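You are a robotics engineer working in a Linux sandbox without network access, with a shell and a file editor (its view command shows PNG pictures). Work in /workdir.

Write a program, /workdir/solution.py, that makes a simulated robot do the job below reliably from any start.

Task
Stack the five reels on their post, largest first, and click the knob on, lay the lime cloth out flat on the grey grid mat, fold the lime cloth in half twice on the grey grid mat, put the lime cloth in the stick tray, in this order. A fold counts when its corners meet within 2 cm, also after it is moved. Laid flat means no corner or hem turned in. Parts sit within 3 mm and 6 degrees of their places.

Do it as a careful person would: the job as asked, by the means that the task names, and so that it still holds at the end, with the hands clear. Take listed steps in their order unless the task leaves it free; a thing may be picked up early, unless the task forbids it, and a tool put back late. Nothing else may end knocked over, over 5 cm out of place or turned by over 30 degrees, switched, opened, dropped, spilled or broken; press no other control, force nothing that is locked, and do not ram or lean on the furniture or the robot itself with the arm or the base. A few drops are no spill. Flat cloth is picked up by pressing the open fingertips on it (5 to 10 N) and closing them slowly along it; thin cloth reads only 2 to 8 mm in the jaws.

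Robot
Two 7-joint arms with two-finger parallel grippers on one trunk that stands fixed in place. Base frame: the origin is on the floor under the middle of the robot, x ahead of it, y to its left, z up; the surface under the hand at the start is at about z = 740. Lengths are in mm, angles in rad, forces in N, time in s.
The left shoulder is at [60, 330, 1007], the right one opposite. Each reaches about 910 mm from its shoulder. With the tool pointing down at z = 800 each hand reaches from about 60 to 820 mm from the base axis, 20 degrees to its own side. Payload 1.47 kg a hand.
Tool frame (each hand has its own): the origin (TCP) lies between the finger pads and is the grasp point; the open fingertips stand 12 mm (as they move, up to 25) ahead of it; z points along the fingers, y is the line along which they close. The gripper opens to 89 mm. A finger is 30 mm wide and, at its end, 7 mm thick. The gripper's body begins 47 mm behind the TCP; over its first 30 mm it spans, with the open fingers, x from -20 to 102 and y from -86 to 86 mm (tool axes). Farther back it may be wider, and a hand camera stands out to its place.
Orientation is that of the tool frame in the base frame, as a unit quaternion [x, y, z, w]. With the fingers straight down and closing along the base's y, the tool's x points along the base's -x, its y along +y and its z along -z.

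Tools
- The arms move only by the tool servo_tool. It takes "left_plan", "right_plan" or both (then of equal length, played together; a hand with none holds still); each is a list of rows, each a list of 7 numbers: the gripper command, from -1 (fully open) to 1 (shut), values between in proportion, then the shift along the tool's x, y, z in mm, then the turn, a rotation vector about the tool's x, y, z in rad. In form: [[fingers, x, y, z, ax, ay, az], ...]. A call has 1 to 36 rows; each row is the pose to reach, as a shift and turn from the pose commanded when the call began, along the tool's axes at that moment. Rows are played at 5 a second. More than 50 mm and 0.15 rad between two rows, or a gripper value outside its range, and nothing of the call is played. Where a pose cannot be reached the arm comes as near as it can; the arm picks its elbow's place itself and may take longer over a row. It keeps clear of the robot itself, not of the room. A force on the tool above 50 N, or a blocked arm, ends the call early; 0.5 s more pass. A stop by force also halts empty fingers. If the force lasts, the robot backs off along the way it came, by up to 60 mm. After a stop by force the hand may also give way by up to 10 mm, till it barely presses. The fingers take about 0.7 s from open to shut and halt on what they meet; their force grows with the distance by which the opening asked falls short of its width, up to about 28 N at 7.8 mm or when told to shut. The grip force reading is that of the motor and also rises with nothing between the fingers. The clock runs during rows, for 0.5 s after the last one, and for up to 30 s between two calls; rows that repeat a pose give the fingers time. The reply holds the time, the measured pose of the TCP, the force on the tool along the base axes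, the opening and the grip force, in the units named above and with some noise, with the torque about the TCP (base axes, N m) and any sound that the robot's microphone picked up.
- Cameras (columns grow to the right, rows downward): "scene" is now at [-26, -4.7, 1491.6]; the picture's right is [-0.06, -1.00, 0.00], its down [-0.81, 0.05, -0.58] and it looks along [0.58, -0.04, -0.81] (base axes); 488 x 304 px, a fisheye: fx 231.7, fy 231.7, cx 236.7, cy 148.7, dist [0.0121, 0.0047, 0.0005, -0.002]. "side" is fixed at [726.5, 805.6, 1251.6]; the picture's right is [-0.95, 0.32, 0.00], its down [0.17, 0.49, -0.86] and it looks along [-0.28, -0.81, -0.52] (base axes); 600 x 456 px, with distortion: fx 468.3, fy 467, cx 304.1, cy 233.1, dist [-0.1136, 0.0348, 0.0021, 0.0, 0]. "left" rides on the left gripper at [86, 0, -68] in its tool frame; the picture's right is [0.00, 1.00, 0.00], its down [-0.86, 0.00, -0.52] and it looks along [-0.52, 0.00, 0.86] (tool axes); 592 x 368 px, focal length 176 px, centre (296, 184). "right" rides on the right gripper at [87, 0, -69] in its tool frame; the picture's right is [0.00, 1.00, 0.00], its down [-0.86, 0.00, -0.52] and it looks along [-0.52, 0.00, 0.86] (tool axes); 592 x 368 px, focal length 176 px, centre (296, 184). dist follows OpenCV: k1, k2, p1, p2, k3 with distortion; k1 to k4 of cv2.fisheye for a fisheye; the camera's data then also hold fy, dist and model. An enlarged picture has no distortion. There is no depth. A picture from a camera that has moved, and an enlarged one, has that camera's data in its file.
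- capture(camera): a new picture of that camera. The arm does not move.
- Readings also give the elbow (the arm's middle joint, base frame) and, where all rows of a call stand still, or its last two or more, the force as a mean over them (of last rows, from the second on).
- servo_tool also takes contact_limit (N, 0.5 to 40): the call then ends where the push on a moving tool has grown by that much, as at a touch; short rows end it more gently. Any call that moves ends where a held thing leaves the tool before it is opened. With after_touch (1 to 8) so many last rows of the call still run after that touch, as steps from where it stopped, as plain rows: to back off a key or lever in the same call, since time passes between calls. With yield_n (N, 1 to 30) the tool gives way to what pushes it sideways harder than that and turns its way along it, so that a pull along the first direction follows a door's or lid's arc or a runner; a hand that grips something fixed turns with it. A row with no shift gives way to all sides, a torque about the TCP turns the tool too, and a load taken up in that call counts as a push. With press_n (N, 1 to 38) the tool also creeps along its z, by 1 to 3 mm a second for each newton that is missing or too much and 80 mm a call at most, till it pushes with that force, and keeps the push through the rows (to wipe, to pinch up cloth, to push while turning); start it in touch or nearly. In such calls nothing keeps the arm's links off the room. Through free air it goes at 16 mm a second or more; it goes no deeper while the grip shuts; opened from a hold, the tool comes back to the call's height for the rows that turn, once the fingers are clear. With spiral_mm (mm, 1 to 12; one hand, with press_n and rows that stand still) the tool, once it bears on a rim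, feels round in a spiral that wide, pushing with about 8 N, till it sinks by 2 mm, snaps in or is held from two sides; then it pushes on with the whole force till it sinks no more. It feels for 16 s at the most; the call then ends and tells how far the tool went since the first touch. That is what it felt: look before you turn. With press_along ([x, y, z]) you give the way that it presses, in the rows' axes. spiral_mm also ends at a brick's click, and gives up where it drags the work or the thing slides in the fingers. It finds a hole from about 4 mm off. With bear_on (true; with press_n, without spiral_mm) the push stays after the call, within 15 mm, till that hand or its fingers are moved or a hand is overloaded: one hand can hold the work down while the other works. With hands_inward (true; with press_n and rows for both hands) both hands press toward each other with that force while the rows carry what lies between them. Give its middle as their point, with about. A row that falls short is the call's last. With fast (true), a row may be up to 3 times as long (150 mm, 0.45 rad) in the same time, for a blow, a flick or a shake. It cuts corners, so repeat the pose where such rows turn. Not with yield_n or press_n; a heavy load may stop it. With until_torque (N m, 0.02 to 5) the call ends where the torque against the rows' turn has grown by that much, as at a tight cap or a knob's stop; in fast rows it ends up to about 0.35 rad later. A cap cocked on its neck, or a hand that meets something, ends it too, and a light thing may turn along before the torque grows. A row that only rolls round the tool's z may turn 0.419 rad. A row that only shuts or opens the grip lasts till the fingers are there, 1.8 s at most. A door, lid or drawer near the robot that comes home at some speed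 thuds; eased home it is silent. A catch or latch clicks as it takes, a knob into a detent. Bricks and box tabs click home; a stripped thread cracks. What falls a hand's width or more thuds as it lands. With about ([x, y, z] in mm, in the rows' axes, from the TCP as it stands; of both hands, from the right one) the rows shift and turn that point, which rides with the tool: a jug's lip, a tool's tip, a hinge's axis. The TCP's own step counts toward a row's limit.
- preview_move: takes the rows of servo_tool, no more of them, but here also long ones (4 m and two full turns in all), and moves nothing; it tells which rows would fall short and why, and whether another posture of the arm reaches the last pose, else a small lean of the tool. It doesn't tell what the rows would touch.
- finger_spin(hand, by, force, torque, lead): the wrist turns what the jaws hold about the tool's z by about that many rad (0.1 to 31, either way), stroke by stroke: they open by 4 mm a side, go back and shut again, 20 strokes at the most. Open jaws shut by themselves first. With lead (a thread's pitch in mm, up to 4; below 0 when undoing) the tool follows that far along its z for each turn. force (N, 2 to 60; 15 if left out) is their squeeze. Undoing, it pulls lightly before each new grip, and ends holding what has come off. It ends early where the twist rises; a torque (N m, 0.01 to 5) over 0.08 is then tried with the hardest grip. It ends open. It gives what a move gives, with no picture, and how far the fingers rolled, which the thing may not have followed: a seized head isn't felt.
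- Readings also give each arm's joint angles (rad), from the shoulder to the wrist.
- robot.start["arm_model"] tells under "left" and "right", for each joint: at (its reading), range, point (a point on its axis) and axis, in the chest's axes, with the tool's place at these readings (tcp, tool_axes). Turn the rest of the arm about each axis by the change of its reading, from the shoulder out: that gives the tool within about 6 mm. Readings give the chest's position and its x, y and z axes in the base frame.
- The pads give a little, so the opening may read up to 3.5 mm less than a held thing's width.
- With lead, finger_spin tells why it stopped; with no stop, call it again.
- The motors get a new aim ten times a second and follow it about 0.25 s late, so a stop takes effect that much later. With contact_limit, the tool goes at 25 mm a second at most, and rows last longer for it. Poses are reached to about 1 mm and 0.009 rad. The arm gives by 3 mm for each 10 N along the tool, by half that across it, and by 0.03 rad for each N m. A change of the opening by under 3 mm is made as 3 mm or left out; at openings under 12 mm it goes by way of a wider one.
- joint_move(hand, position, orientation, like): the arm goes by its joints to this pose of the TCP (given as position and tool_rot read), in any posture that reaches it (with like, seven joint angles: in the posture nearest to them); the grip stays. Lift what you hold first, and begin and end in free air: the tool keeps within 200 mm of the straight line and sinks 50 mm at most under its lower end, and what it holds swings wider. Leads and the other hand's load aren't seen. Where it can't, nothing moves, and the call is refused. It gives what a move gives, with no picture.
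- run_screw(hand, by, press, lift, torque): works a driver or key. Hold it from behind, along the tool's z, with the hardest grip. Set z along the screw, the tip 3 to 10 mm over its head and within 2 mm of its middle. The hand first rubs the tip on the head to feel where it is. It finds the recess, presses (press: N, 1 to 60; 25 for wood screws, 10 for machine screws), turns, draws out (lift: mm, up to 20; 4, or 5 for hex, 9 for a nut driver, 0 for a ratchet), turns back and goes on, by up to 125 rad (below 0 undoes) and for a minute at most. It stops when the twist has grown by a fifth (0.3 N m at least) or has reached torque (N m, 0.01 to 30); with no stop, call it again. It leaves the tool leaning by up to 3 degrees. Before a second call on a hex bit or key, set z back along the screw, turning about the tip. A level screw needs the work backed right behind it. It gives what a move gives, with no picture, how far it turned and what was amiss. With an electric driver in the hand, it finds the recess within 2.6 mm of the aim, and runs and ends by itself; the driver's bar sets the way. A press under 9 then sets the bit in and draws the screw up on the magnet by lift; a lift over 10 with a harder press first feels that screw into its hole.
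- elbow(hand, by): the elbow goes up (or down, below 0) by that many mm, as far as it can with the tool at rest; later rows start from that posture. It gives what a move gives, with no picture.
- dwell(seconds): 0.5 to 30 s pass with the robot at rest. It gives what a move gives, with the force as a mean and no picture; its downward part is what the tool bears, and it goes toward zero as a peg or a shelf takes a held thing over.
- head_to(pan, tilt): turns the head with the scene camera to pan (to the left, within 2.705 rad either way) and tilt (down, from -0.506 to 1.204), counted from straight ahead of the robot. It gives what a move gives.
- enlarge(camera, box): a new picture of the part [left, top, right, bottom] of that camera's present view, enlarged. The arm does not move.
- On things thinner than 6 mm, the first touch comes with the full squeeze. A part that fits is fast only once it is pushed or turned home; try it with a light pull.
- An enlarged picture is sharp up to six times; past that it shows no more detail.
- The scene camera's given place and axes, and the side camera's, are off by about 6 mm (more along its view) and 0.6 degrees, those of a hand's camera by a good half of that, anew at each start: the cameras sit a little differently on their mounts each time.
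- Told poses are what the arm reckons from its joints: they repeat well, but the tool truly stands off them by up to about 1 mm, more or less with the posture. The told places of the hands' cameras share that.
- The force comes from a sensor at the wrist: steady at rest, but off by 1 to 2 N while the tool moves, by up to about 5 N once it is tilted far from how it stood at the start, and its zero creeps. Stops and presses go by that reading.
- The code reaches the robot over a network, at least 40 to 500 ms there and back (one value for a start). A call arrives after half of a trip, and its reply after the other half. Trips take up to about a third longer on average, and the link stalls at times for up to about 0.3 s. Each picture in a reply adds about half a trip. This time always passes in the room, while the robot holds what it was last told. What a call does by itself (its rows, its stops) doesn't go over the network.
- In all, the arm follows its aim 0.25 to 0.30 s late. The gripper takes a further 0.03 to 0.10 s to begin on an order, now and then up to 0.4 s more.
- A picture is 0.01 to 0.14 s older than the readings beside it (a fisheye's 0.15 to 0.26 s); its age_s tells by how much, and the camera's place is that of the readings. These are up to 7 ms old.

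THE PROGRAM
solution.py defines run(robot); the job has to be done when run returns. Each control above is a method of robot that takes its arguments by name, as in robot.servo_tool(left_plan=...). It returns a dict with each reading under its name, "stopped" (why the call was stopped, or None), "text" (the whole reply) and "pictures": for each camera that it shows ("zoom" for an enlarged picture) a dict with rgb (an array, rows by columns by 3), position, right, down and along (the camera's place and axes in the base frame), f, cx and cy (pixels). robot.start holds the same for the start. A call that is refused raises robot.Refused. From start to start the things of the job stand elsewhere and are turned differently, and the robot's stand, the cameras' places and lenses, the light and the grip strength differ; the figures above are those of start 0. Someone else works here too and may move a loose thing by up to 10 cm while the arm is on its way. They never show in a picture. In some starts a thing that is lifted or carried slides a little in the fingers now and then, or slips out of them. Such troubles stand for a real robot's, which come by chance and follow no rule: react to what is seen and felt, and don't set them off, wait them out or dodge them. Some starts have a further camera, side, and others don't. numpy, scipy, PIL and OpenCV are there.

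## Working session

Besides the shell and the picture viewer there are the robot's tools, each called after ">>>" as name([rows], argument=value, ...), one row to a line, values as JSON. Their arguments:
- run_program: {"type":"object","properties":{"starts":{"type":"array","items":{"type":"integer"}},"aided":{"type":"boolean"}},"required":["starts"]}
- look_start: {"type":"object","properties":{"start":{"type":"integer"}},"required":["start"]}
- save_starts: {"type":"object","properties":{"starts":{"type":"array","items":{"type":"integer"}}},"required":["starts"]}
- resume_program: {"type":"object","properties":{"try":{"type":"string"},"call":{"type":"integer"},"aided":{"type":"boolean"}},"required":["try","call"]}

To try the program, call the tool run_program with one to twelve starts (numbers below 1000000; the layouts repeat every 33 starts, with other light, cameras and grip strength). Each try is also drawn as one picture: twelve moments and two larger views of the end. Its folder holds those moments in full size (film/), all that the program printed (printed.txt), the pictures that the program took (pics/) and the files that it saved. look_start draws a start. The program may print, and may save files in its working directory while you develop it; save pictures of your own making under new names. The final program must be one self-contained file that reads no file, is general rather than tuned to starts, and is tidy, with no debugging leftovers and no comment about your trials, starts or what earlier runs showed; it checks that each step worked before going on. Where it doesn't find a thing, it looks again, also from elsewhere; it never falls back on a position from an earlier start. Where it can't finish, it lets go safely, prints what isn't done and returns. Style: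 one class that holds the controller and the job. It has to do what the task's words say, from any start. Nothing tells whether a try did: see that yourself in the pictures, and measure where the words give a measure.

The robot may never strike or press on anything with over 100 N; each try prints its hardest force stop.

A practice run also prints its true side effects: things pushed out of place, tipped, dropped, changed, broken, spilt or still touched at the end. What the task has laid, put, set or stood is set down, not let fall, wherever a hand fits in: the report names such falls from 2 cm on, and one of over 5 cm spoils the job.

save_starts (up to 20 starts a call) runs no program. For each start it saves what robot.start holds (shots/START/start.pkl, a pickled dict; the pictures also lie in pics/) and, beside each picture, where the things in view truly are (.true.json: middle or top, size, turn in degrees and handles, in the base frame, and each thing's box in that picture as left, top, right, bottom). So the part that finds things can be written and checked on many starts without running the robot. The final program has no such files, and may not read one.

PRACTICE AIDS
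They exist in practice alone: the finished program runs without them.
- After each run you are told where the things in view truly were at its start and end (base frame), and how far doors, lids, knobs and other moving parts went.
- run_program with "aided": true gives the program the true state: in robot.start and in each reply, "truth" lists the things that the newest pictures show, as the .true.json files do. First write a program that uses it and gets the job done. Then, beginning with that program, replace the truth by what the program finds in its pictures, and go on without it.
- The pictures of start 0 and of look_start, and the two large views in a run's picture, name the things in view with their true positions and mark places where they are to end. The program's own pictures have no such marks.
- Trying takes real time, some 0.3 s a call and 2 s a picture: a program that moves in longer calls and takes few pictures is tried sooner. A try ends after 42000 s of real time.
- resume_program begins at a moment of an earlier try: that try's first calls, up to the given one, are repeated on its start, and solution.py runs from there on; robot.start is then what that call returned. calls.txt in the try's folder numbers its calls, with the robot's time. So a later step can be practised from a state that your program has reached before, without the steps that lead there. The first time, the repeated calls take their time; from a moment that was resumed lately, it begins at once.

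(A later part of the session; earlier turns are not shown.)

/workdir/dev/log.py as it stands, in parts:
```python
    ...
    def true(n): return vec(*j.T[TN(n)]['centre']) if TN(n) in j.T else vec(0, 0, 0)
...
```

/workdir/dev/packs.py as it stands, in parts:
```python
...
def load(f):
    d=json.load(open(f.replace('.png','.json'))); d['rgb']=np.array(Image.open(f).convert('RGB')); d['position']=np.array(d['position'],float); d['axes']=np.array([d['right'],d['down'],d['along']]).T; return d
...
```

```bash
cd /workdir && cat dev/flat.py dev/main.py dev/old/flat_v3.py dev/log.py dev/e43.py dev/e50.py dev/e49.py dev/e45.py
```

```text
    def spread(self, outline, goal):
        """Presses on two opposite corners of the rumpled cloth and draws them out to where they belong."""
        tips, ways = tips_of(outline)
        quarters, routes = np.arange(4) * np.pi / 2, {}
        first = heading(sum(turn(Z, -quarter) @ (tip - tips.mean(0)) for tip, quarter in zip(tips, quarters)))
        angles = first + quarters - wrap(4 * first - np.pi) / 5
        pair = min((0, 2), (1, 3), key=lambda pair: norm(tips[pair[0]] - tips[pair[1]]))
        for hand, side, k in zip(HANDS, (1, -1), sorted(pair, key=lambda k: -tips[k][1])):
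            start, end = tips[k] - 32 * ways[k], goal + (CLOTH_SIDE / np.sqrt(2) - 34) * along(angles[k])
            swivel = np.clip(wrap(angles[k] - heading(ways[k])), -.6, .6)
            points = [(at(start + share * (end - start), MAT), (share - .5) * swivel) for share in (0, .5, 1)]
            options = [[(point, self.tilted(hand, point, frame(azimuth + angle), DRAG_WIDTH)) for point, angle in points]
                       for azimuth in side * rad([70, 45, 95, 20])]
            routes[hand] = max(options, key=lambda route: min(self.room({hand: route}, DRAG_WIDTH), 3))
        self.drag(routes)

    def trail(self, ends, run, length):
        """Lets the held cloth hang free, lays it down as the hands make the run to their (point, axes), and opens the ridges."""
        routes = {hand: [] for hand in ends}
        for (hand, (end, axes)), (share, lean) in product(ends.items(), ((1.04, 25), (.95, 25), (.3, 25), (.1, 20), (0, 0))):
            point = at(end - share * run, MAT + max(share * length - 8, 4))
            leant = self.tilted(hand, point, turn(Y, -rad(lean)) @ axes)
            routes[hand].append((self.within_reach(hand, point + 15 * abs(leant[2, 0]) * Z, leant), leant))
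        self.move(routes, 12)
        self.play({hand: [(self.tcp(hand) + opening / 2 * unit(run), self.axes(hand), opening)
                          for opening in (0, 0, 0, *np.linspace(14, PINCH_WIDTH, 5))] for hand in ends}, press_n=3)
        self.let_go(PINCH_WIDTH, *ends)

    def draw_out(self, outline, goal):
        """Hangs the cloth from one of its tips and lays it out along the mat's diagonal."""
        options = []
        for (tip, way), hand in product(zip(*tips_of(outline)), HANDS):
            point, outward = at(tip - 28 * way, MAT), heading(tip - SHOULDER[hand])
            axes = self.tilted(hand, point, frame(outward + wrap(2 * (heading(way) - outward)) / 2), PINCH_WIDTH)
            options.append((20 * min(self.room({hand: [(point, axes)]}, PINCH_WIDTH), 3) - 200 * axes[2, 2]
                            + min(norm(tip - spot) for spot in self.released or [outline.centre]), hand, point, axes))
        _, hand, point, axes = max(options, key=lambda option: option[0])
        self.note('say', 'draw out', hand, (point - self.mat).round())
        if self.pinch({hand: (point, axes)}, PINCH_WIDTH):
            side = 1 if hand == 'left' else -1
            way = unit(X + 1.2 * side * Y)
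            self.go(hand, self.within_reach(hand, at(point, MAT + 250), axes))
            self.trail({hand: (goal + vec(100, side * 160 - 60, 0), frame(heading(way) - side * np.pi / 2))}, 400 * way, 410)

    def plan_shake(self, outline):
        """The holds at two near tips that may well be the ends of a hem, or None."""
        options = []
        if np.ptp(outline.edge @ circle(1)[1].T, axis=0).max() < 345:
            return None
        for facing in rad([0, 20, -20, 40, -40, 55, -55]):
            tips, ways = extremes_of(outline, [along(facing + side * 3 * np.pi / 4) for side in (1, -1)])
            left, span = unit(tips[0] - tips[1] + 1e-3 * Y), norm(tips[0] - tips[1])
            points = [at(tip - 36 * way, MAT) for tip, way in zip(tips, ways)]
            holds = {hand: (point, self.tilted(hand, point, frame(heading(side * left)), PINCH_WIDTH))
                     for hand, point, side in zip(HANDS, points, (1, -1))}
            if span > 220 and left[1] > .55 and self.room({hand: [hold] for hand, hold in holds.items()}, PINCH_WIDTH) > 0:
                options.append((abs(span - CLOTH_SIDE) + 30 * abs(facing), holds))
        return min(options, key=lambda option: option[0])[1] if options else None

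    def shake_out(self, holds, goal, turned):
        """Hangs the cloth taut between both hands and lays it down again; tells whether it was laid toward the robot.

        Laid away from the robot, it is turned: the corners that hung free come near. Held by those, it is laid back flat."""
        def apart(span, centre):
            centre = centre - max(span / 2 - 130, 0) * Y
            return {hand: (centre + side * span / 2 * Y, frame(side * np.pi / 2)) for hand, side in zip(HANDS, (1, -1))}

        def draw_apart(span, step, **options):
            self.move({hand: [(point, self.tilted(hand, point, turn(Y, -.4) @ axes))]
                       for hand, (point, axes) in apart(span, goal + vec(-130, 0, 310)).items()}, step, **options)
            return norm(self.tip('left') - self.tip('right'))
        self.move({hand: [(self.tip(hand) + 80 * Z, self.axes(hand))] for hand in HANDS})
        draw_apart(norm(holds['left'][0] - holds['right'][0]) - 15, 20)
        span = draw_apart(390, 2, contact_limit=2.5) - 6
        self.note('say', 'span %.0f' % span, self.width('left'), self.width('right'))
        toward = turned and abs(span - 245) < 25
        end, run = (-115, -330) if toward else (120, 280)
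        self.trail(apart(span, goal + end * X), run * X, 285)
        return toward

    # ---- the job

    def lay_out(self):
        """Spreads the cloth and squares it to the mat."""
        self.notice(self.survey(), *WORKPLACE)
        goal = max((self.mat + vec(x, y, 0) for x in range(-15, 31, 9) for y in range(18, -31, -6)),
                   key=lambda spot: 3 * min(self.room_around(spot, CLOTH_SIDE / 2), 8) - norm(spot - self.mat - vec(-15, 18, 0)))
        pulls, turned, stuck = 0 if self.cloth else 4, False, False
        for _ in range(40):
            cloth = self.cloth = self.view_cloth(self.cloth.centre if self.cloth else self.mat)
            self.note('cloth', self.cloth)
            holds, stuck = not stuck and self.plan_shake(cloth), False
            try:
                if fills_square(cloth, CLOTH_SIDE, 14) and bluntness(cloth) < 7:
                    if norm(cloth.centre - goal) < 12 and abs(yaw_of(cloth)) < rad(4):
                        return
                    pulls = 3
                    self.shift(cloth.centre, goal, -yaw_of(cloth))
                elif pulls and cloth.area > 180 ** 2:
                    pulls -= 1
                    self.spread(cloth, goal)
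                elif not holds:
                    pulls, turned = 0, False
                    self.draw_out(cloth, goal)
                elif self.pinch(holds, PINCH_WIDTH):
                    turned = not self.shake_out(holds, goal, turned)
                    pulls = 0 if turned else 3
            except RuntimeError:
                self.note('say', 'stuck')
                stuck = True
                self.withdraw()
        raise RuntimeError('the cloth does not come to lie flat')

    def fold_twice(self):
        for _ in range(3):
            self.cloth = self.view_cloth(self.fold(self.cloth), 150)
            self.note('pack', self.cloth)
            if fills_square(self.cloth, CLOTH_SIDE / 2, 22) and self.cloth.area < 158 ** 2:
                return
            self.lay_out()
        raise RuntimeError('the corners do not meet')

    def put_away(self):
        for _ in range(3):
            self.view_tray()
            self.to_tray(self.cloth)
            tray, yaw = self.tray
            self.cloth = outline_of(*top_view([self.view_from_above('left', tray, 220)], at(tray, MAT + 6), 260))
            self.note('stowed', self.cloth)
            if self.cloth and np.abs((self.cloth.edge - tray) @ turn(Z, yaw))[:, :2].max() < TRAY_SIDE / 2:
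                return
            self.cloth = self.view_cloth(self.cloth.centre if self.cloth else self.mat, 150)
        raise RuntimeError('the cloth does not go into the tray')

    def withdraw(self):
        """Sets down whatever the hands still hold and takes them clear."""
        for hand in HANDS:
            if self.opening[hand] == 0:
                if self.carried:
                    self.fly(hand, self.carried[0] + 40 * Z, self.carried[1])
                self.go(hand, at(self.tip(hand), TABLE), step=5, contact_limit=4)
                self.let_go(min(self.width(hand) + SPARE, OPEN), hand)
        self.park(*HANDS)

    def run(self):
        steps = [('find the things', self.take_stock),
                 *(('put the %s on the post' % part.name, partial(self.stack, part)) for part in self.loose),
                 ('lay the cloth out flat', self.lay_out), ('fold it twice', self.fold_twice), ('put it in the tray', self.put_away)]
        try:
            while steps:
                steps[0][1]()
                del steps[0]
        except Exception as why:
            self.note('error')
            print('Stopped: %s. Not done: %s.' % (why, ', '.join(name for name, _ in steps)))
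        try:
            self.withdraw()
        except (RuntimeError, self.robot.Refused) as why:
            print('The hands could not be parked: %s.' % why)


def run(robot):
    Job(robot).run()

    def spread(self, outline, goal):
        """Presses on two opposite corners of the rumpled cloth and draws them out to where they belong."""
        tips, ways = tips_of(outline)
        quarters, routes = np.arange(4) * np.pi / 2, {}
        first = heading(sum(turn(Z, -quarter) @ (tip - tips.mean(0)) for tip, quarter in zip(tips, quarters)))
        angles = first + quarters - wrap(4 * first - np.pi) / 5
        pair = min((0, 2), (1, 3), key=lambda pair: norm(tips[pair[0]] - tips[pair[1]]))
        for hand, side, k in zip(HANDS, (1, -1), sorted(pair, key=lambda k: -tips[k][1])):
            start, end = tips[k] - 32 * ways[k], goal + (CLOTH_SIDE / np.sqrt(2) - 34) * along(angles[k])
            swivel = np.clip(wrap(angles[k] - heading(ways[k])), -.6, .6)
            points = [(at(start + share * (end - start), MAT), (share - .5) * swivel) for share in (0, .5, 1)]
            options = [[(point, self.tilted(hand, point, frame(azimuth + angle), DRAG_WIDTH)) for point, angle in points]
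                       for azimuth in side * rad([70, 45, 95, 20])]
            routes[hand] = max(options, key=lambda route: min(self.room({hand: route}, DRAG_WIDTH), 3))
        self.drag(routes)

TN = lambda n: {'knob': 'post knob', 'post': 'ribbon post'}.get(n, n.replace(' reel', ' satin reel'))
def harness(robot, verbose=False):
    j = Dev(robot); line = []; aided = 'truth' in robot.start
    def true(n): return vec(*j.T[TN(n)]['centre']) if TN(n) in j.T else vec(0, 0, 0)
    def cloth(o):
        t = j.T.get('lime cloth')
        if not t or not aided: return ''
        C = np.array(t['own_corners']); g = max(norm(p - q) for p in C for q in C); return 'open %.2f top %d gap %.0f %s' % (t['lies_open'], t['top_z'], g, (C[[0, 3, 2]] - C[1])[:, :2].astype(int).tolist() if g < 90 else '')
    def note(tag, *a):
        if tag == 'part': line.append('%s %s%.0f/%.0f r%.0f %.2f' % (a[0].name[:3], a[3][0], *np.degrees(a[4:6]), a[6], a[1]))
        if tag == 'held': line.append('held %.2f %s' % (a[1], a[2] - a[3]))
        if tag == 'rod': line.append('rod %.2f %s' % (a[0], (a[1] - a[2])[:2]))
        if tag == 'gap':
            line.append('gap %.1f' % a[0])
            if a[0] > 5: print(*line); line.clear()
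        if tag == 'seated':
            if verbose or a[0][0] < .5 or len(line) > 8: print(*line, 'seat %.2f' % a[0][0], (a[0][1] - a[1])[:2])
            line.clear()
        if tag == 'press': line.append('p%d %s %.1f' % (a[0], j.state.get('heard'), j.tip(a[1])[2]))
        if tag == 'refused': print('REFUSED', a[0], a[2].round())
        if tag == 'tray' and (a[0] < .5 or verbose): print('tray %.2f' % a[0], a[1][:2])
        if tag == 'lost': print(*line, 'LOST', a[0].name); line.clear()
        if tag in ('cloth', 'pack', 'stowed') and a[0]:
            o = a[0]; C = corners_of(o, along(yaw_of(o)))
            if tag == 'cloth' and o.area < 280 ** 2: print('c%.0f' % np.sqrt(o.area), end=' ')
            else: print(tag, '%.0f' % np.sqrt(o.area), np.linalg.norm(C - np.roll(C, 1, 0), axis=1).round().astype(int), 'yaw %.0f' % np.degrees(yaw_of(o)), (o.centre - (j.tray[0] if tag == 'stowed' else j.mat))[:2].round().astype(int), cloth(o))
            j.n += 1; Image.fromarray(j.shots[-1]['pic']['rgb']).save('v%02d_%s.png' % (j.n, tag))
        if tag == 'F1' and aided:
            j.call('capture', camera='scene'); C = np.array(j.T['lime cloth']['own_corners']); C = C[np.argsort(-C[:, 1])]; print('F1', (C - j.mat)[:, :2].round().astype(int).tolist())
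        if tag == 'say': print(*a, end='; ')
        if tag == 'error':
            import traceback, sys; print(*line, 'ERR', [(f.name, f.lineno) for f in traceback.extract_tb(sys.exc_info()[2])][1:6])
    j.note = note; look = j.look
    def spy(cam, p, r):
        pic = look(cam, p, r); j.shots.append(dict(tag=r, cam=cam, pic=pic, T=dict(j.T), at=p)); return pic
    pinch = j.pinch
    def pinch_spy(holds, width):
        r = pinch(holds, width)
        if not r: print('pinch failed')
        return r
    j.pinch = pinch_spy
    j.look = spy; lay = j.lay_out
    def lay_out():
        if not j.cloth: dump(j, 'lay')
        lay()
    j.lay_out = lay_out
    return j
KEYS = 'model chest opening mount parked mat tray cloth post reels knob loose stacked hand_view head_view T'.split()
def dump(j, name):
    d = {k: getattr(j, k) for k in KEYS}; d['state'] = {k: v for k, v in j.state.items() if k != 'pictures'}
    pickle.dump(d, open(name + '.pkl', 'wb')); print(name, 'at call', j.calls)
def restore(j, run, name='lay'):
    d = pickle.load(open('/workdir/runs/%s/%s.pkl' % (run, name), 'rb'))
    for k in KEYS: setattr(j, k, d[k])

def which(robot):
    best = []
    for d in sorted(__import__('glob').glob('/workdir/runs/*/lay.pkl')):
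        s = pickle.load(open(d, 'rb'))['state']
        best.append((abs(s['clock'] - robot.start['clock']) + norm(np.subtract(s['left_position'], robot.start['left_position'])) + norm(np.subtract(s['right_position'], robot.start['right_position'])), d.split('/')[-2]))
    return min(best)[1]


def run(robot):
    j = harness(robot); j.run(); pickle.dump(j.shots, open('shots.pkl', 'wb'))

def last_lay(j, goal, v):
    corners = corners_of(j.cloth, X)[:2]; left = unit(corners[0] - corners[1]); ahead = np.cross(left, Z)
    across = v in 'BD'
    a, b = (25, 27) if across else (29, 13)
    grip = {h: frame(s * np.pi / 2) if across else frame(0) for h, s in zip(HANDS, (1, -1))}
    holds = {h: (c - s * a * left + b * ahead, turn(Z, heading(ahead)) @ grip[h]) for h, c, s in zip(HANDS, corners, (1, -1))}
    if not j.pinch(holds, 46): return False
    half = norm(j.tip('left') - j.tip('right')) / 2 if across else 100
    end = -165 if v == 'B' else -125
    last = dict(A=0, B=20, C=0, D=-25)[v]
    steps = [(None, 60, 0), (250, 290, 25), (335, 292, 30), (310, 268, 30), (100, 82, 25), (35, 28, last), (0, 6, last)]
    routes = {}
    for hand, side in zip(HANDS, (1, -1)):
        routes[hand] = []
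        for run, height, lean in steps:
            point = at(goal + ((run or 20) + end) * X + side * half * Y, MAT + height)
            axes = j.tilted(hand, point, turn(Y, -rad(lean)) @ grip[hand]); routes[hand].append((j.within_reach(hand, point, axes), axes))
    j.move(routes, 12)
    if v == 'A':
        j.play({h: [(j.tcp(h) + s * o / 2 * Y, j.axes(h), o) for o in (0, 0, 0, *np.linspace(14, 50, 5))] for h, s in zip(HANDS, (1, -1))}, press_n=4)
    if v == 'C':
        j.play({h: [(j.tcp(h) + s * o / 2 * Y, j.axes(h), o) for o in np.linspace(14, 50, 5)] for h, s in zip(HANDS, (1, -1))})
    j.let_go(50 if v in 'AC' else 24, *HANDS)
    if v == 'B': j.shift(goal - 45 * X, goal + 25 * X, 0)
    return True

def run(robot):
    j = harness(robot); j.take_stock(); j.loose = []; j.stacked = 0; v = 'ABCD'[j.layout() % 4]; print('variant', v)
    note = j.note; j.note = lambda *a: None; j.lay_out(); goal = j.mat + 10 * X
    def see():
        o = j.cloth = j.view_cloth(j.mat + 10 * X, 250); j.n += 1; Image.fromarray(j.shots[-1]['pic']['rgb']).save('v%02d.png' % j.n)
        print('%.0f/b%.0f/%.2f' % (np.sqrt(o.area), bluntness(o), j.T['lime cloth']['lies_open']), end=' '); return fills_square(o, CLOTH_SIDE, 14) and bluntness(o) < 7
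    for cycle in range(4):
        if not last_lay(j, goal, v): see(); print('nopinch'); continue
        for k in range(4):
            if see(): print('FLAT'); break
            if k < 3: j.spread(j.cloth, goal)
        else: return print('bad')

def run(robot):
    j = harness(robot); restore(j, which(robot))
    try:
        for cycle in range(3):
            j.lay_out(); j.cloth = j.view_cloth(j.fold(j.cloth), 150); j.note('pack', j.cloth); j.put_away()
    except RuntimeError as e: j.note('error'); print(e)

def which(robot):
    best = []
    for d in sorted(__import__('glob').glob('/workdir/runs/*/lay.pkl')):
        s = pickle.load(open(d, 'rb'))['state']
        best.append((abs(s['clock'] - robot.start['clock']) + norm(np.subtract(s['left_position'], robot.start['left_position'])) + norm(np.subtract(s['right_position'], robot.start['right_position'])), d.split('/')[-2]))
    print(min(best)); return min(best)[1]
def run(robot):
    j = harness(robot); restore(j, which(robot))
    try: j.lay_out(); j.fold_twice(); j.put_away()
    except RuntimeError as e: j.note('error'); print(e)
    j.withdraw()
```

```bash
cd /workdir && ls runs | tr '\n' ' ' | fold -w 200 | head -30; echo; grep -il "left the tool" runs/*/calls.txt runs/*/printed.txt 2>/dev/null | head -30; head -5 runs/069_start100/calls.txt; ls runs/069_start100
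```

```text
003_start0 004_start0 005_start0 006_start0 007_start0 008_start0 009_start0 010_start0 011_start0 012_start0 013_start0 014_start0 015_start0 016_start0 017_start0 018_start0 019_start0 020_start0 02
1_start0 022_start0 023_start0 024_start0 025_start0 026_start0 027_start2 027_start9 028_start9 029_start9 030_start2 031_start9 032_start0 032_start2 032_start4 032_start9 033_start9 034_start12 035
_start1 035_start11 035_start21 035_start23 035_start3 035_start5 036_start0 036_start12 036_start24 036_start3 036_start7 036_start8 037_start12 037_start18 037_start3 038_start12 038_start18 038_sta
rt3 039_start18 039_start21 039_start26 039_start3 039_start8 039_start9 040_start18 040_start21 040_start26 040_start3 040_start8 040_start9 041_start18 041_start21 041_start26 041_start3 041_start8 
041_start9 042_start21 042_start3 042_start8 043_start21 043_start3 043_start8 043_start9 044_start21 044_start3 044_start8 045_start3 045_start7 045_start9 046_start3 046_start7 046_start9 047_start3
 047_start7 047_start9 048_start0 048_start3 048_start7 048_start9 049_start3 050_start22 050_start3 050_start7 050_start9 051_start3 052_start0 052_start17 052_start22 052_start26 052_start3 052_star
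t31 052_start7 052_start9 053_start2 053_start22 053_start3 053_start31 053_start9 054_start18 054_start2 054_start22 054_start3 054_start6 054_start9 055_start0 055_start11 055_start12 055_start21 05
5_start24 055_start3 055_start5 055_start6 055_start7 055_start8 056_start0 056_start11 056_start13 056_start15 056_start18 056_start20 056_start28 057_start0 057_start13 057_start15 057_start18 057_s
tart20 057_start28 057_start31 057_start9 058_start1 058_start16 058_start2 058_start22 058_start23 058_start30 058_start4 058_start6 058_start7 059_start20 059_start22 059_start28 059_start31 060_sta
rt14 060_start20 060_start22 060_start28 060_start31 061_start14 061_start20 061_start22 061_start28 061_start31 062_start36 062_start38 062_start41 062_start44 063_start38 063_start43 063_start45 063
_start47 063_start50 063_start60 064_start47 065_start60 066_start47 067_start60 068_start43 069_start100 069_start101 069_start102 069_start103 069_start104 069_start105 069_start106 069_start107 069
_start108 069_start110 069_start111 069_start112 070_start111 071_start111 072_start111 073_start111 074_start111 075_start111 076_start111 077_start111 078_start111 079_start111 080_start47 081_start
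111 082_start111 083_start111 084_start13 084_start2 084_start3 084_start4 084_start5 084_start6 084_start7 084_start8 
runs/036_start12/printed.txt
runs/040_start3/printed.txt
runs/040_start9/printed.txt
runs/041_start3/printed.txt
runs/054_start9/printed.txt
runs/060_start28/printed.txt
runs/061_start28/printed.txt
runs/062_start36/printed.txt
runs/063_start50/printed.txt
runs/077_start111/printed.txt
runs/084_start8/printed.txt
1 0.1 s capture
2 0.5 s capture
3 4.3 s joint_move
4 8.2 s joint_move
5 9.5 s head_to
calls.txt
film
film.png
pics
printed.txt
solution.py
```

```bash
cd /workdir && for r in 062_start36 063_start50 077_start111 084_start8 036_start12; do echo == $r; grep -i -B1 -A1 "left the tool" runs/$r/printed.txt | cut -c1-260 | head -14; done; cat dev/aid.py
```

```text
== 062_start36
tea r60/30 r19 0.86 held 0.86 [-0.8  0.7  0. ] rod 0.73 [ 0.2 -0.2] gap 0.0 seat 0.87 [0.7 0.2]
  stop: joint_move stopped (right hand): the held thing left the tool; the commanded pose is now th
pin r0/30 r295 0.72 LOST pink reel
== 063_start50
REFUSED left [ 199.  629. 1040.]
  stop: servo_tool stopped in row 7 (right hand): the held thing left the tool; the commanded pose 
tea r60/30 r176 0.86 LOST teal reel
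== 077_start111
margin 46
  stop: servo_tool stopped in row 8 (right hand): the held thing left the tool; the commanded pose 
hang l 0.0/20 r 0.0/21
== 084_start8
lay at call 47
  stop: servo_tool stopped in row 5 (right hand): the held thing left the tool; the commanded pose 
289/b387/0.98 289/b6/0.97 290/b2/0.97 294/b3/0.99 FLAT
290/b18438/0.97 292/b4/0.99 296/b1/1.00 FLAT
  stop: servo_tool stopped in row 5 (left hand): the held thing left the tool; the commanded pose i
pinch failed
289/b-0/0.98 nopinch
  stop: servo_tool stopped in row 9 (right hand): the held thing left the tool; the commanded pose 
288/b5/0.97 277/b42/0.89 277/b32/0.89 279/b18/0.90 bad
== 036_start12
layout 12 (20, 'B', 112, 0, 20)
  stop: servo_tool stopped in row 4 (right hand): the held thing left the tool; the commanded pose 
  SHORT servo_tool right hand out of reach, approached as far as the arm can: row 4 (row 4: the arm is stretched; short
import pickle, time, json
from PIL import Image
np.set_printoptions(precision=1, suppress=True, linewidth=200)
class Dev(Job):
    T = {}; shots = []; n = 0; calls = 0
    def __init__(self, robot):
        super().__init__(robot); self.t0 = time.time()
        if self.model is None: self.model = pickle.load(open('/workdir/shots/0/start.pkl', 'rb'))['arm_model']
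        for t in robot.start.get('truth', []): self.T[t['name'] + ('_top' if 'top' in t else '')] = t
        for h in HANDS:
            if robot.start[h + '_grip_width'] < 80: self.opening[h] = robot.start[h + '_grip_width'] if robot.start[h + '_grip_width'] > 10 else 0
    def call(self, name, **k):
        self.calls += 1; r = super().call(name, **k)
        for t in r.get('truth', []): self.T[t['name'] + ('_top' if 'top' in t else '')] = t
        if r.get('stopped') and 'changed by as much' not in r['stopped']: print('  stop:', name, r['stopped'][:80])
        if 'out of reach' in r['text']: print('  SHORT', name, [l for l in r['text'].split('\n') if 'out of reach' in l][0][:100])
        return r
    def keep(self, tag, cam, pic):
        self.shots.append(dict(tag=tag, cam=cam, pic=pic, T=dict(self.T), tcp=self.tcp(cam) if cam in HANDS else None, tool=self.axes(cam) if cam in HANDS else None))
        self.n += 1; Image.fromarray(pic['rgb']).save('v%02d_%s.png' % (self.n, tag.replace(' ', '_')))
        pickle.dump(self.shots, open('shots.pkl', 'wb'))
    def side(self, P, size, tag):
        c = self.robot.start['pictures'].get('side')
        if c is None: return
        d = P - c['position']; x, y, z = d @ c['right'], d @ c['down'], d @ c['along']
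        u, v, half = c['cx'] + c['f'] * x / z, c['cy'] + c['f'] * y / z, c['f'] * size / 2 / norm(d)
        z = self.call('enlarge', camera='side', box=[int(max(u - half, 0)), int(max(v - half * .7, 0)), int(min(u + half, 600)), int(min(v + half * .7, 456))])['pictures']['zoom']
        self.n += 1; Image.fromarray(z['rgb']).save('v%02d_%s.png' % (self.n, tag))
    def C(self, msg=None, fresh=True):
        if fresh: self.call('capture', camera='side' if 'side' in self.robot.start['pictures'] else 'scene')
        t = self.T['lime cloth']; C = np.array(t['own_corners'])
        if msg: print(msg, C.astype(int).tolist(), 'gap %.0f' % max(norm(p - q) for p in C for q in C), 'top', t['top_z'], t['lies_open'])
        return C
    def aided_scene(self):
        self.note_hand_cameras(); self.park(*HANDS); self.turn_head(-.15, .9); T = self.T
        self.post.place = at(T['ribbon post']['centre'], TABLE); self.mat = vec(*T['grey grid mat_top']['top']); self.tray = (vec(*T['stick tray_top']['top']), rad((T['stick tray_top']['yaw'] + 45) % 90 - 45))
        self.loose = []; self.stacked = 5
    def layout(self):
        best = []
        for s in range(33):
            e = []
            for cam in ('scene', 'side', 'left', 'right'):
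                try: T = json.load(open(f'/workdir/shots/{s}/pics/000_{cam}.true.json'))['things']
                except OSError: continue
                e += [norm(np.subtract(t['centre'], self.T[t['name']]['centre'])) for t in T if 'reel' in t['name'] and t['name'] in self.T]
            best.append((np.median(e), s))
        return min(best)[1]
    def st(self, msg): print(msg, *['%s %.1f/%.0f' % (h[0], self.width(h), self.state[h + '_grip_force']) for h in HANDS])
```

```bash
cd /workdir && cat dev/seq.py dev/lib.py; cut -c1-1500 runs/083_start111/printed.txt | head -30; ls runs/083_start111 | head -60 | tr '\n' ' '
```

```text
import sys; sys.path.insert(0,'/workdir/dev')
from packs import *
def seq(run,mat,skip=0,n=15):
    T=[]
    for f in sorted(glob.glob('/workdir/runs/%s/pics/*_zoom.png'%run),key=lambda f:int(f.split("/")[-1].split("_")[0]))[-n:][:20]:
        col,_=top_view([load(f)],vec(*mat,744),250,.5); im=np.nan_to_num(col[::-1,::-1]); m=lime(im); g=np.median(im[m],0)[1] if m.any() else 150
        im=np.ascontiguousarray(np.clip((im-g*.3)*(200/g/.7),0,255).astype(np.uint8)); cv2.putText(im,f.split('/')[-1][:3],(2,14),0,.5,(255,0,0),2); T.append(im)
    while len(T)%5: T.append(T[0]*0)
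    Image.fromarray(np.vstack([np.hstack(T[i:i+5]) for i in range(0,len(T),5)])).save('/workdir/pics/m.png')
seq(sys.argv[1],(float(sys.argv[2])+20,float(sys.argv[3])),n=int(sys.argv[4]))
import pickle, sys, glob
src = ''.join(open('/workdir/dev/%s.py' % n).read() for n in ('core', 'vis'))
exec(src)
from PIL import Image
np.set_printoptions(precision=1, suppress=True, linewidth=200)
def save(img, name='/workdir/pics/m.png'):
    Image.fromarray(np.clip(np.nan_to_num(img), 0, 255).astype(np.uint8)).save(name)
def mosaic(pics, z=756):
    xs, ys = np.arange(230, 1000.), np.arange(-680, 480.)
    x, y = np.meshgrid(xs, ys, indexing='ij'); places = np.stack([x, y, np.full_like(x, z)], -1)
    out = np.full(places.shape, np.nan, np.float32); best = np.full(x.shape, -1e9)
    for p in pics:
        c = sample(p, places); u, v = project(p, places); h, w = p['rgb'].shape[:2]
        m = np.minimum(np.minimum(u, w - u), np.minimum(v, h - v)); take = (m > best) & ~np.isnan(c[..., 0])
        out[take] = c[take]; best[take] = m[take]
    return out, places
lay at call 0
cloth 299 [305 301 302 302] yaw 29 [25  6] open 1.00 top 745 gap 431 
cloth 297 [304 298 301 301] yaw 1 [-15  18] open 1.00 top 745 gap 429 
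F1 [[81, 187], [78, 181], [84, -116], [84, -119]]
pack 151 [165 145 153 153] yaw -1 [ 11 -47] open 0.26 top 769 gap 9 [[3, -8], [-3, -3], [0, -3]]
stowed 150 [145 154 146 150] yaw -0 [-8 -4] open 0.28 top 764 gap 10 [[0, -1], [-10, 0], [-1, -2]]
c152 draw out left [ 86. 272.   0.]; c179 draw out right [-42. -93.   0.]; c149 draw out left [-72. -13.   0.]; c142 draw out right [  0. -89.   0.]; c160 draw out left [-32.  18.   0.]; c175 draw out right [ -33. -136.    0.]; c161 draw out left [-55.   6.   0.]; c170 span 341 2.8 2.4; c184 span 221 2.0 12.0; c254 c275 c279 cloth 283 [287 293 258 297] yaw 2 [-4  6] open 0.92 top 758 gap 400 
span 235 2.4 2.0;   SHORT servo_tool left hand out of reach, approached as far as the arm can: row 8 (row 8: the arm is stretched; short 
  SHORT servo_tool right hand out of reach, approached as far as the arm can: row 3 (row 3: the arm is stretched; short
REFUSED left [ 199.  629. 1040.]
c268 span 230 2.4 2.0; c272 c275 cloth 281 [289 306 242 294] yaw 3 [-23  18] open 0.91 top 759 gap 431 
c278 span 238 2.4 2.0;   SHORT servo_tool left hand out of reach, approached as far as the arm can: row 8 (row 8: the arm is stretched; short 
  SHORT servo_tool right hand out of reach, approached as far as the arm can: row 3 (row 3: the arm is stretched; short
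c247 span 231 2.8 2.0; c260 c256 c261 c258 span 241 10.8 2.8;   SHORT servo_tool left hand out of reach, approached as far as the arm can: row 8 (row 8: the arm is stretched; short 
  SHORT servo_tool right hand out of reach, approached as far as the arm can: row 4 (row 4: the arm is stretched; short
c231 draw out left [-47. 125.   0.]; c157 draw out right [ -20. -101.    0.]; c143 draw out left [  7. -10.   0.]; c164 draw out right [ -48. -138.    0.]; c174 draw out left [-88.  -3.   0.]; c159 draw out left [ -85. -105.    0.]; c156 draw out right [  27. -101.    0.]; c153 draw out left [-82. -41.   0.]; c164 span 325 3.2 2.4; c190 span 232 4.0 2.4; c188 c179 draw out left [ 67. 166.   0.]; c156 draw out left [-124.  -13.    0.]; c139 draw out right [ 13. -64.   0.]; c196 draw out left [-56.  12.   0.]; c141 draw out right [ 32. -61.   0.]; c131 draw out right [45. -7.  0.]; ERR [('lay_out', 1288), ('lay_out', 1143)]
the cloth does not come to lie flat
calls.txt film film.png lay.pkl pics printed.txt solution.py v01_cloth.png v02_cloth.png v03_pack.png v04_stowed.png v05_cloth.png v06_cloth.png v07_cloth.png v08_cloth.png v09_cloth.png v10_cloth.png v11_cloth.png v12_cloth.png v13_cloth.png v14_cloth.png v15_cloth.png v16_cloth.png v17_cloth.png v18_cloth.png v19_cloth.png v20_cloth.png v21_cloth.png v22_cloth.png v23_cloth.png v24_cloth.png v25_cloth.png v26_cloth.png v27_cloth.png v28_cloth.png v29_cloth.png v30_cloth.png v31_cloth.png v32_cloth.png v33_cloth.png v34_cloth.png v35_cloth.png v36_cloth.png v37_cloth.png v38_cloth.png v39_cloth.png v40_cloth.png v41_cloth.png v42_cloth.png v43_cloth.png v44_cloth.png 
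```

```bash
cd /workdir && python3 - <<'E'
import pickle,sys
sys.path.insert(0,'dev')
from lib import *
d=pickle.load(open('runs/070_start111/lay.pkl','rb')); print(d['mat'],d['tray'],d['post'].place)
E
sed -i 's/\[-n:\]\[:20\]/[-n:][:15]/' dev/seq.py; ls runs/083_start111/pics/*_zoom.png | wc -l
```

```text
[636. -54. 742.] [array([675., 275., 764.]), np.float64(-0.05235987755982989)] [369. 263. 740.]
63
```

```bash
cd /workdir && python3 dev/seq.py 083_start111 636 -54 57 >/dev/null 2>&1; echo ok
```

```text
ok
```

View /workdir/pics/m.png

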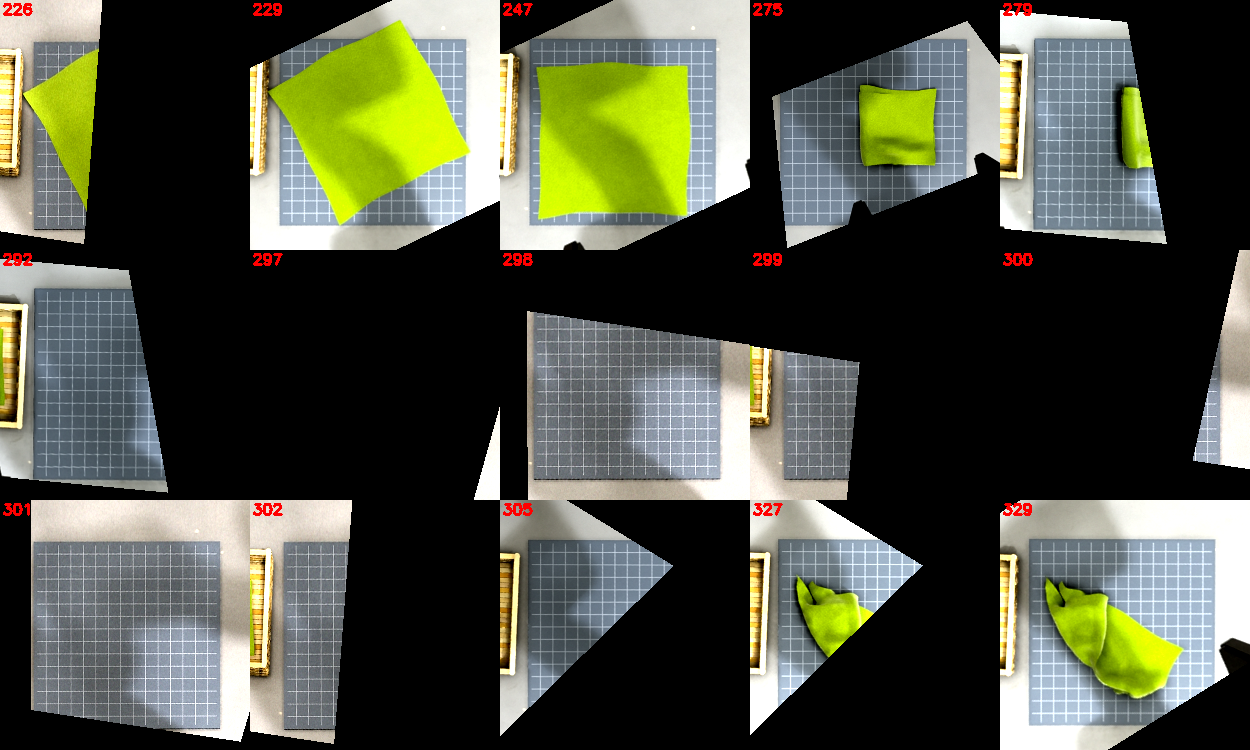

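```bash
cd /workdir && python3 dev/seq.py 083_start111 636 -54 42 >/dev/null 2>&1; echo ok
```

```text
ok
```

View /workdir/pics/m.png

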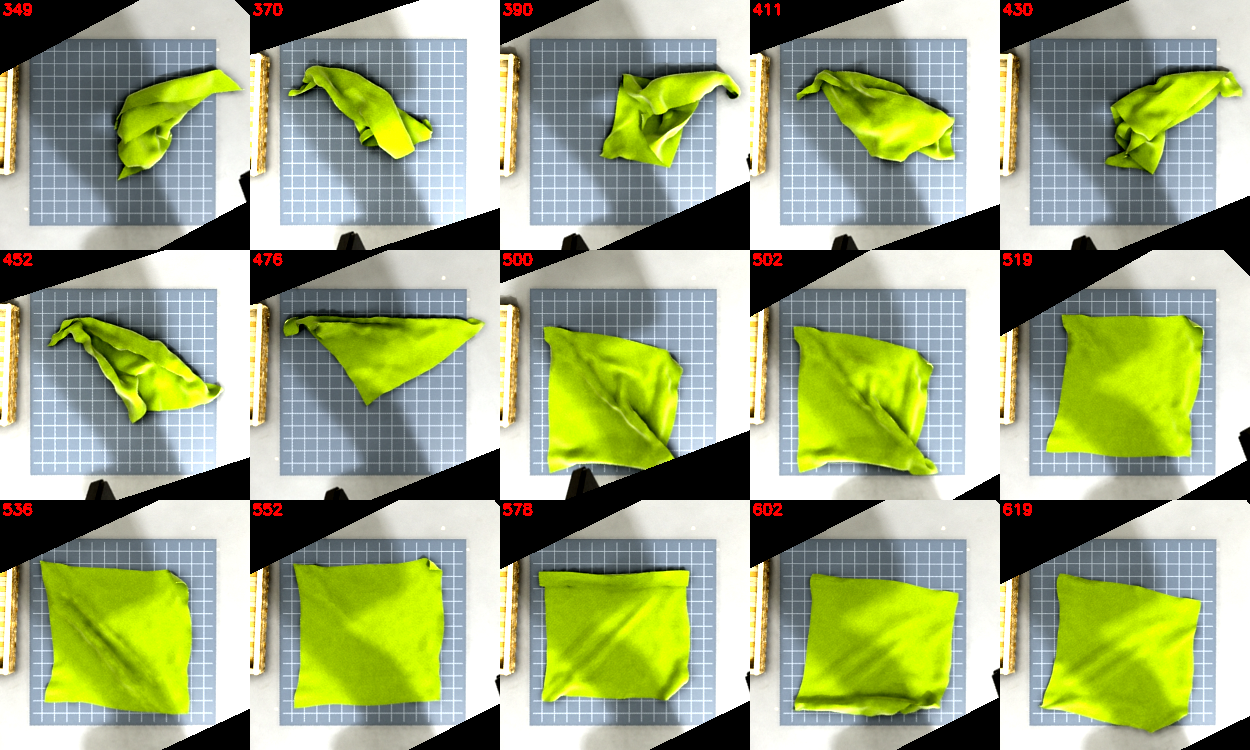

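```bash
cd /workdir && python3 - <<'E'
import json,numpy as np
for s in range(33):
    T={}
    for cam in ('scene','side','left','right'):
        try: L=json.load(open(f'shots/{s}/pics/000_{cam}.true.json'))['things']
        except OSError: continue
        for t in L: T[t['name']+('_top' if 'top' in t else '')]=t
    m=np.array(T['grey grid mat_top']['top']); p=np.array(T['ribbon post']['centre']); tr=np.array(T['stick tray_top']['top'])
    print(s,m[:2].astype(int).tolist(),'p',(p-m)[:2].astype(int).tolist(),'t',(tr-m)[:2].astype(int).tolist(),end=' | ' if s%3<2 else '\n')
E
```

```text
0 [635, -55] p [-311, 153] t [100, 345] | 1 [635, -155] p [-315, 174] t [60, 327] | 2 [635, -205] p [-251, 35] t [89, 350]
3 [635, -55] p [-317, 216] t [31, 333] | 4 [635, -155] p [-265, 171] t [83, 329] | 5 [635, -55] p [-227, 274] t [27, 334]
6 [635, -55] p [-237, -48] t [62, 344] | 7 [635, -55] p [-255, 180] t [-38, 350] | 8 [635, -55] p [-175, 240] t [40, 330]
9 [685, -105] p [-288, 360] t [80, 343] | 10 [635, -55] p [-145, 251] t [60, 346] | 11 [635, -55] p [-235, -21] t [31, 335]
12 [635, -55] p [-266, 318] t [39, 328] | 13 [685, -155] p [-286, 21] t [28, 328] | 14 [685, -55] p [-253, -6] t [30, 305]
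15 [635, -205] p [-139, 254] t [97, 342] | 16 [685, -105] p [-244, 302] t [81, 359] | 17 [685, -205] p [-324, 85] t [54, 346]
18 [685, -255] p [-239, 1] t [50, 325] | 19 [635, -205] p [-254, 44] t [98, 341] | 20 [635, -105] p [-200, 165] t [66, 343]
21 [635, -55] p [-288, 76] t [101, 349] | 22 [685, -255] p [-290, 10] t [88, 333] | 23 [635, -155] p [-137, 322] t [54, 338]
24 [635, -55] p [-232, 294] t [62, 342] | 25 [685, -105] p [-264, 122] t [46, 330] | 26 [635, -205] p [-237, 47] t [41, 330]
27 [635, -205] p [-239, 167] t [22, 274] | 28 [635, -255] p [-254, 54] t [30, 337] | 29 [635, -205] p [-243, 89] t [52, 350]
30 [635, -155] p [-315, 266] t [44, 344] | 31 [685, -205] p [-140, 387] t [90, 338] | 32 [635, -255] p [-288, 118] t [107, 320]
```

```bash
cd /workdir && cp dev/flat.py dev/old/flat_v4.py && cp dev/main.py dev/old/main_v4.py && cp dev/cloth.py dev/old/cloth_v6.py && sed -n '/def lay_out/,/def fold_twice/p' dev/baseline_069.py && grep -n "PINCH_WIDTH\|released" dev/baseline_069.py | head
```

```text
    def lay_out(self):
        """Spreads the cloth and squares it to the mat."""
        self.notice(self.survey(), *WORKPLACE)
        goal = max((self.mat + vec(x, y, 0) for x in range(-15, 31, 9) for y in range(18, -31, -6)),
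                   key=lambda spot: 3 * min(self.room_around(spot, CLOTH_SIDE / 2), 8) - norm(spot - self.mat - vec(-15, 18, 0)))
        for attempt in range(12):
            self.cloth = self.view_cloth(self.cloth.centre if self.cloth else self.mat)
            if not fills_square(self.cloth, CLOTH_SIDE, 11 + 1.5 * attempt) or bluntness(self.cloth) > 7:
                self.spread(self.cloth, goal)
            elif norm(self.cloth.centre - goal) > 12 or abs(yaw_of(self.cloth)) > rad(4):
                self.shift(self.cloth.centre, goal, -yaw_of(self.cloth))
            else:
                return
        raise RuntimeError('the cloth does not come to lie flat')

    def fold_twice(self):
```

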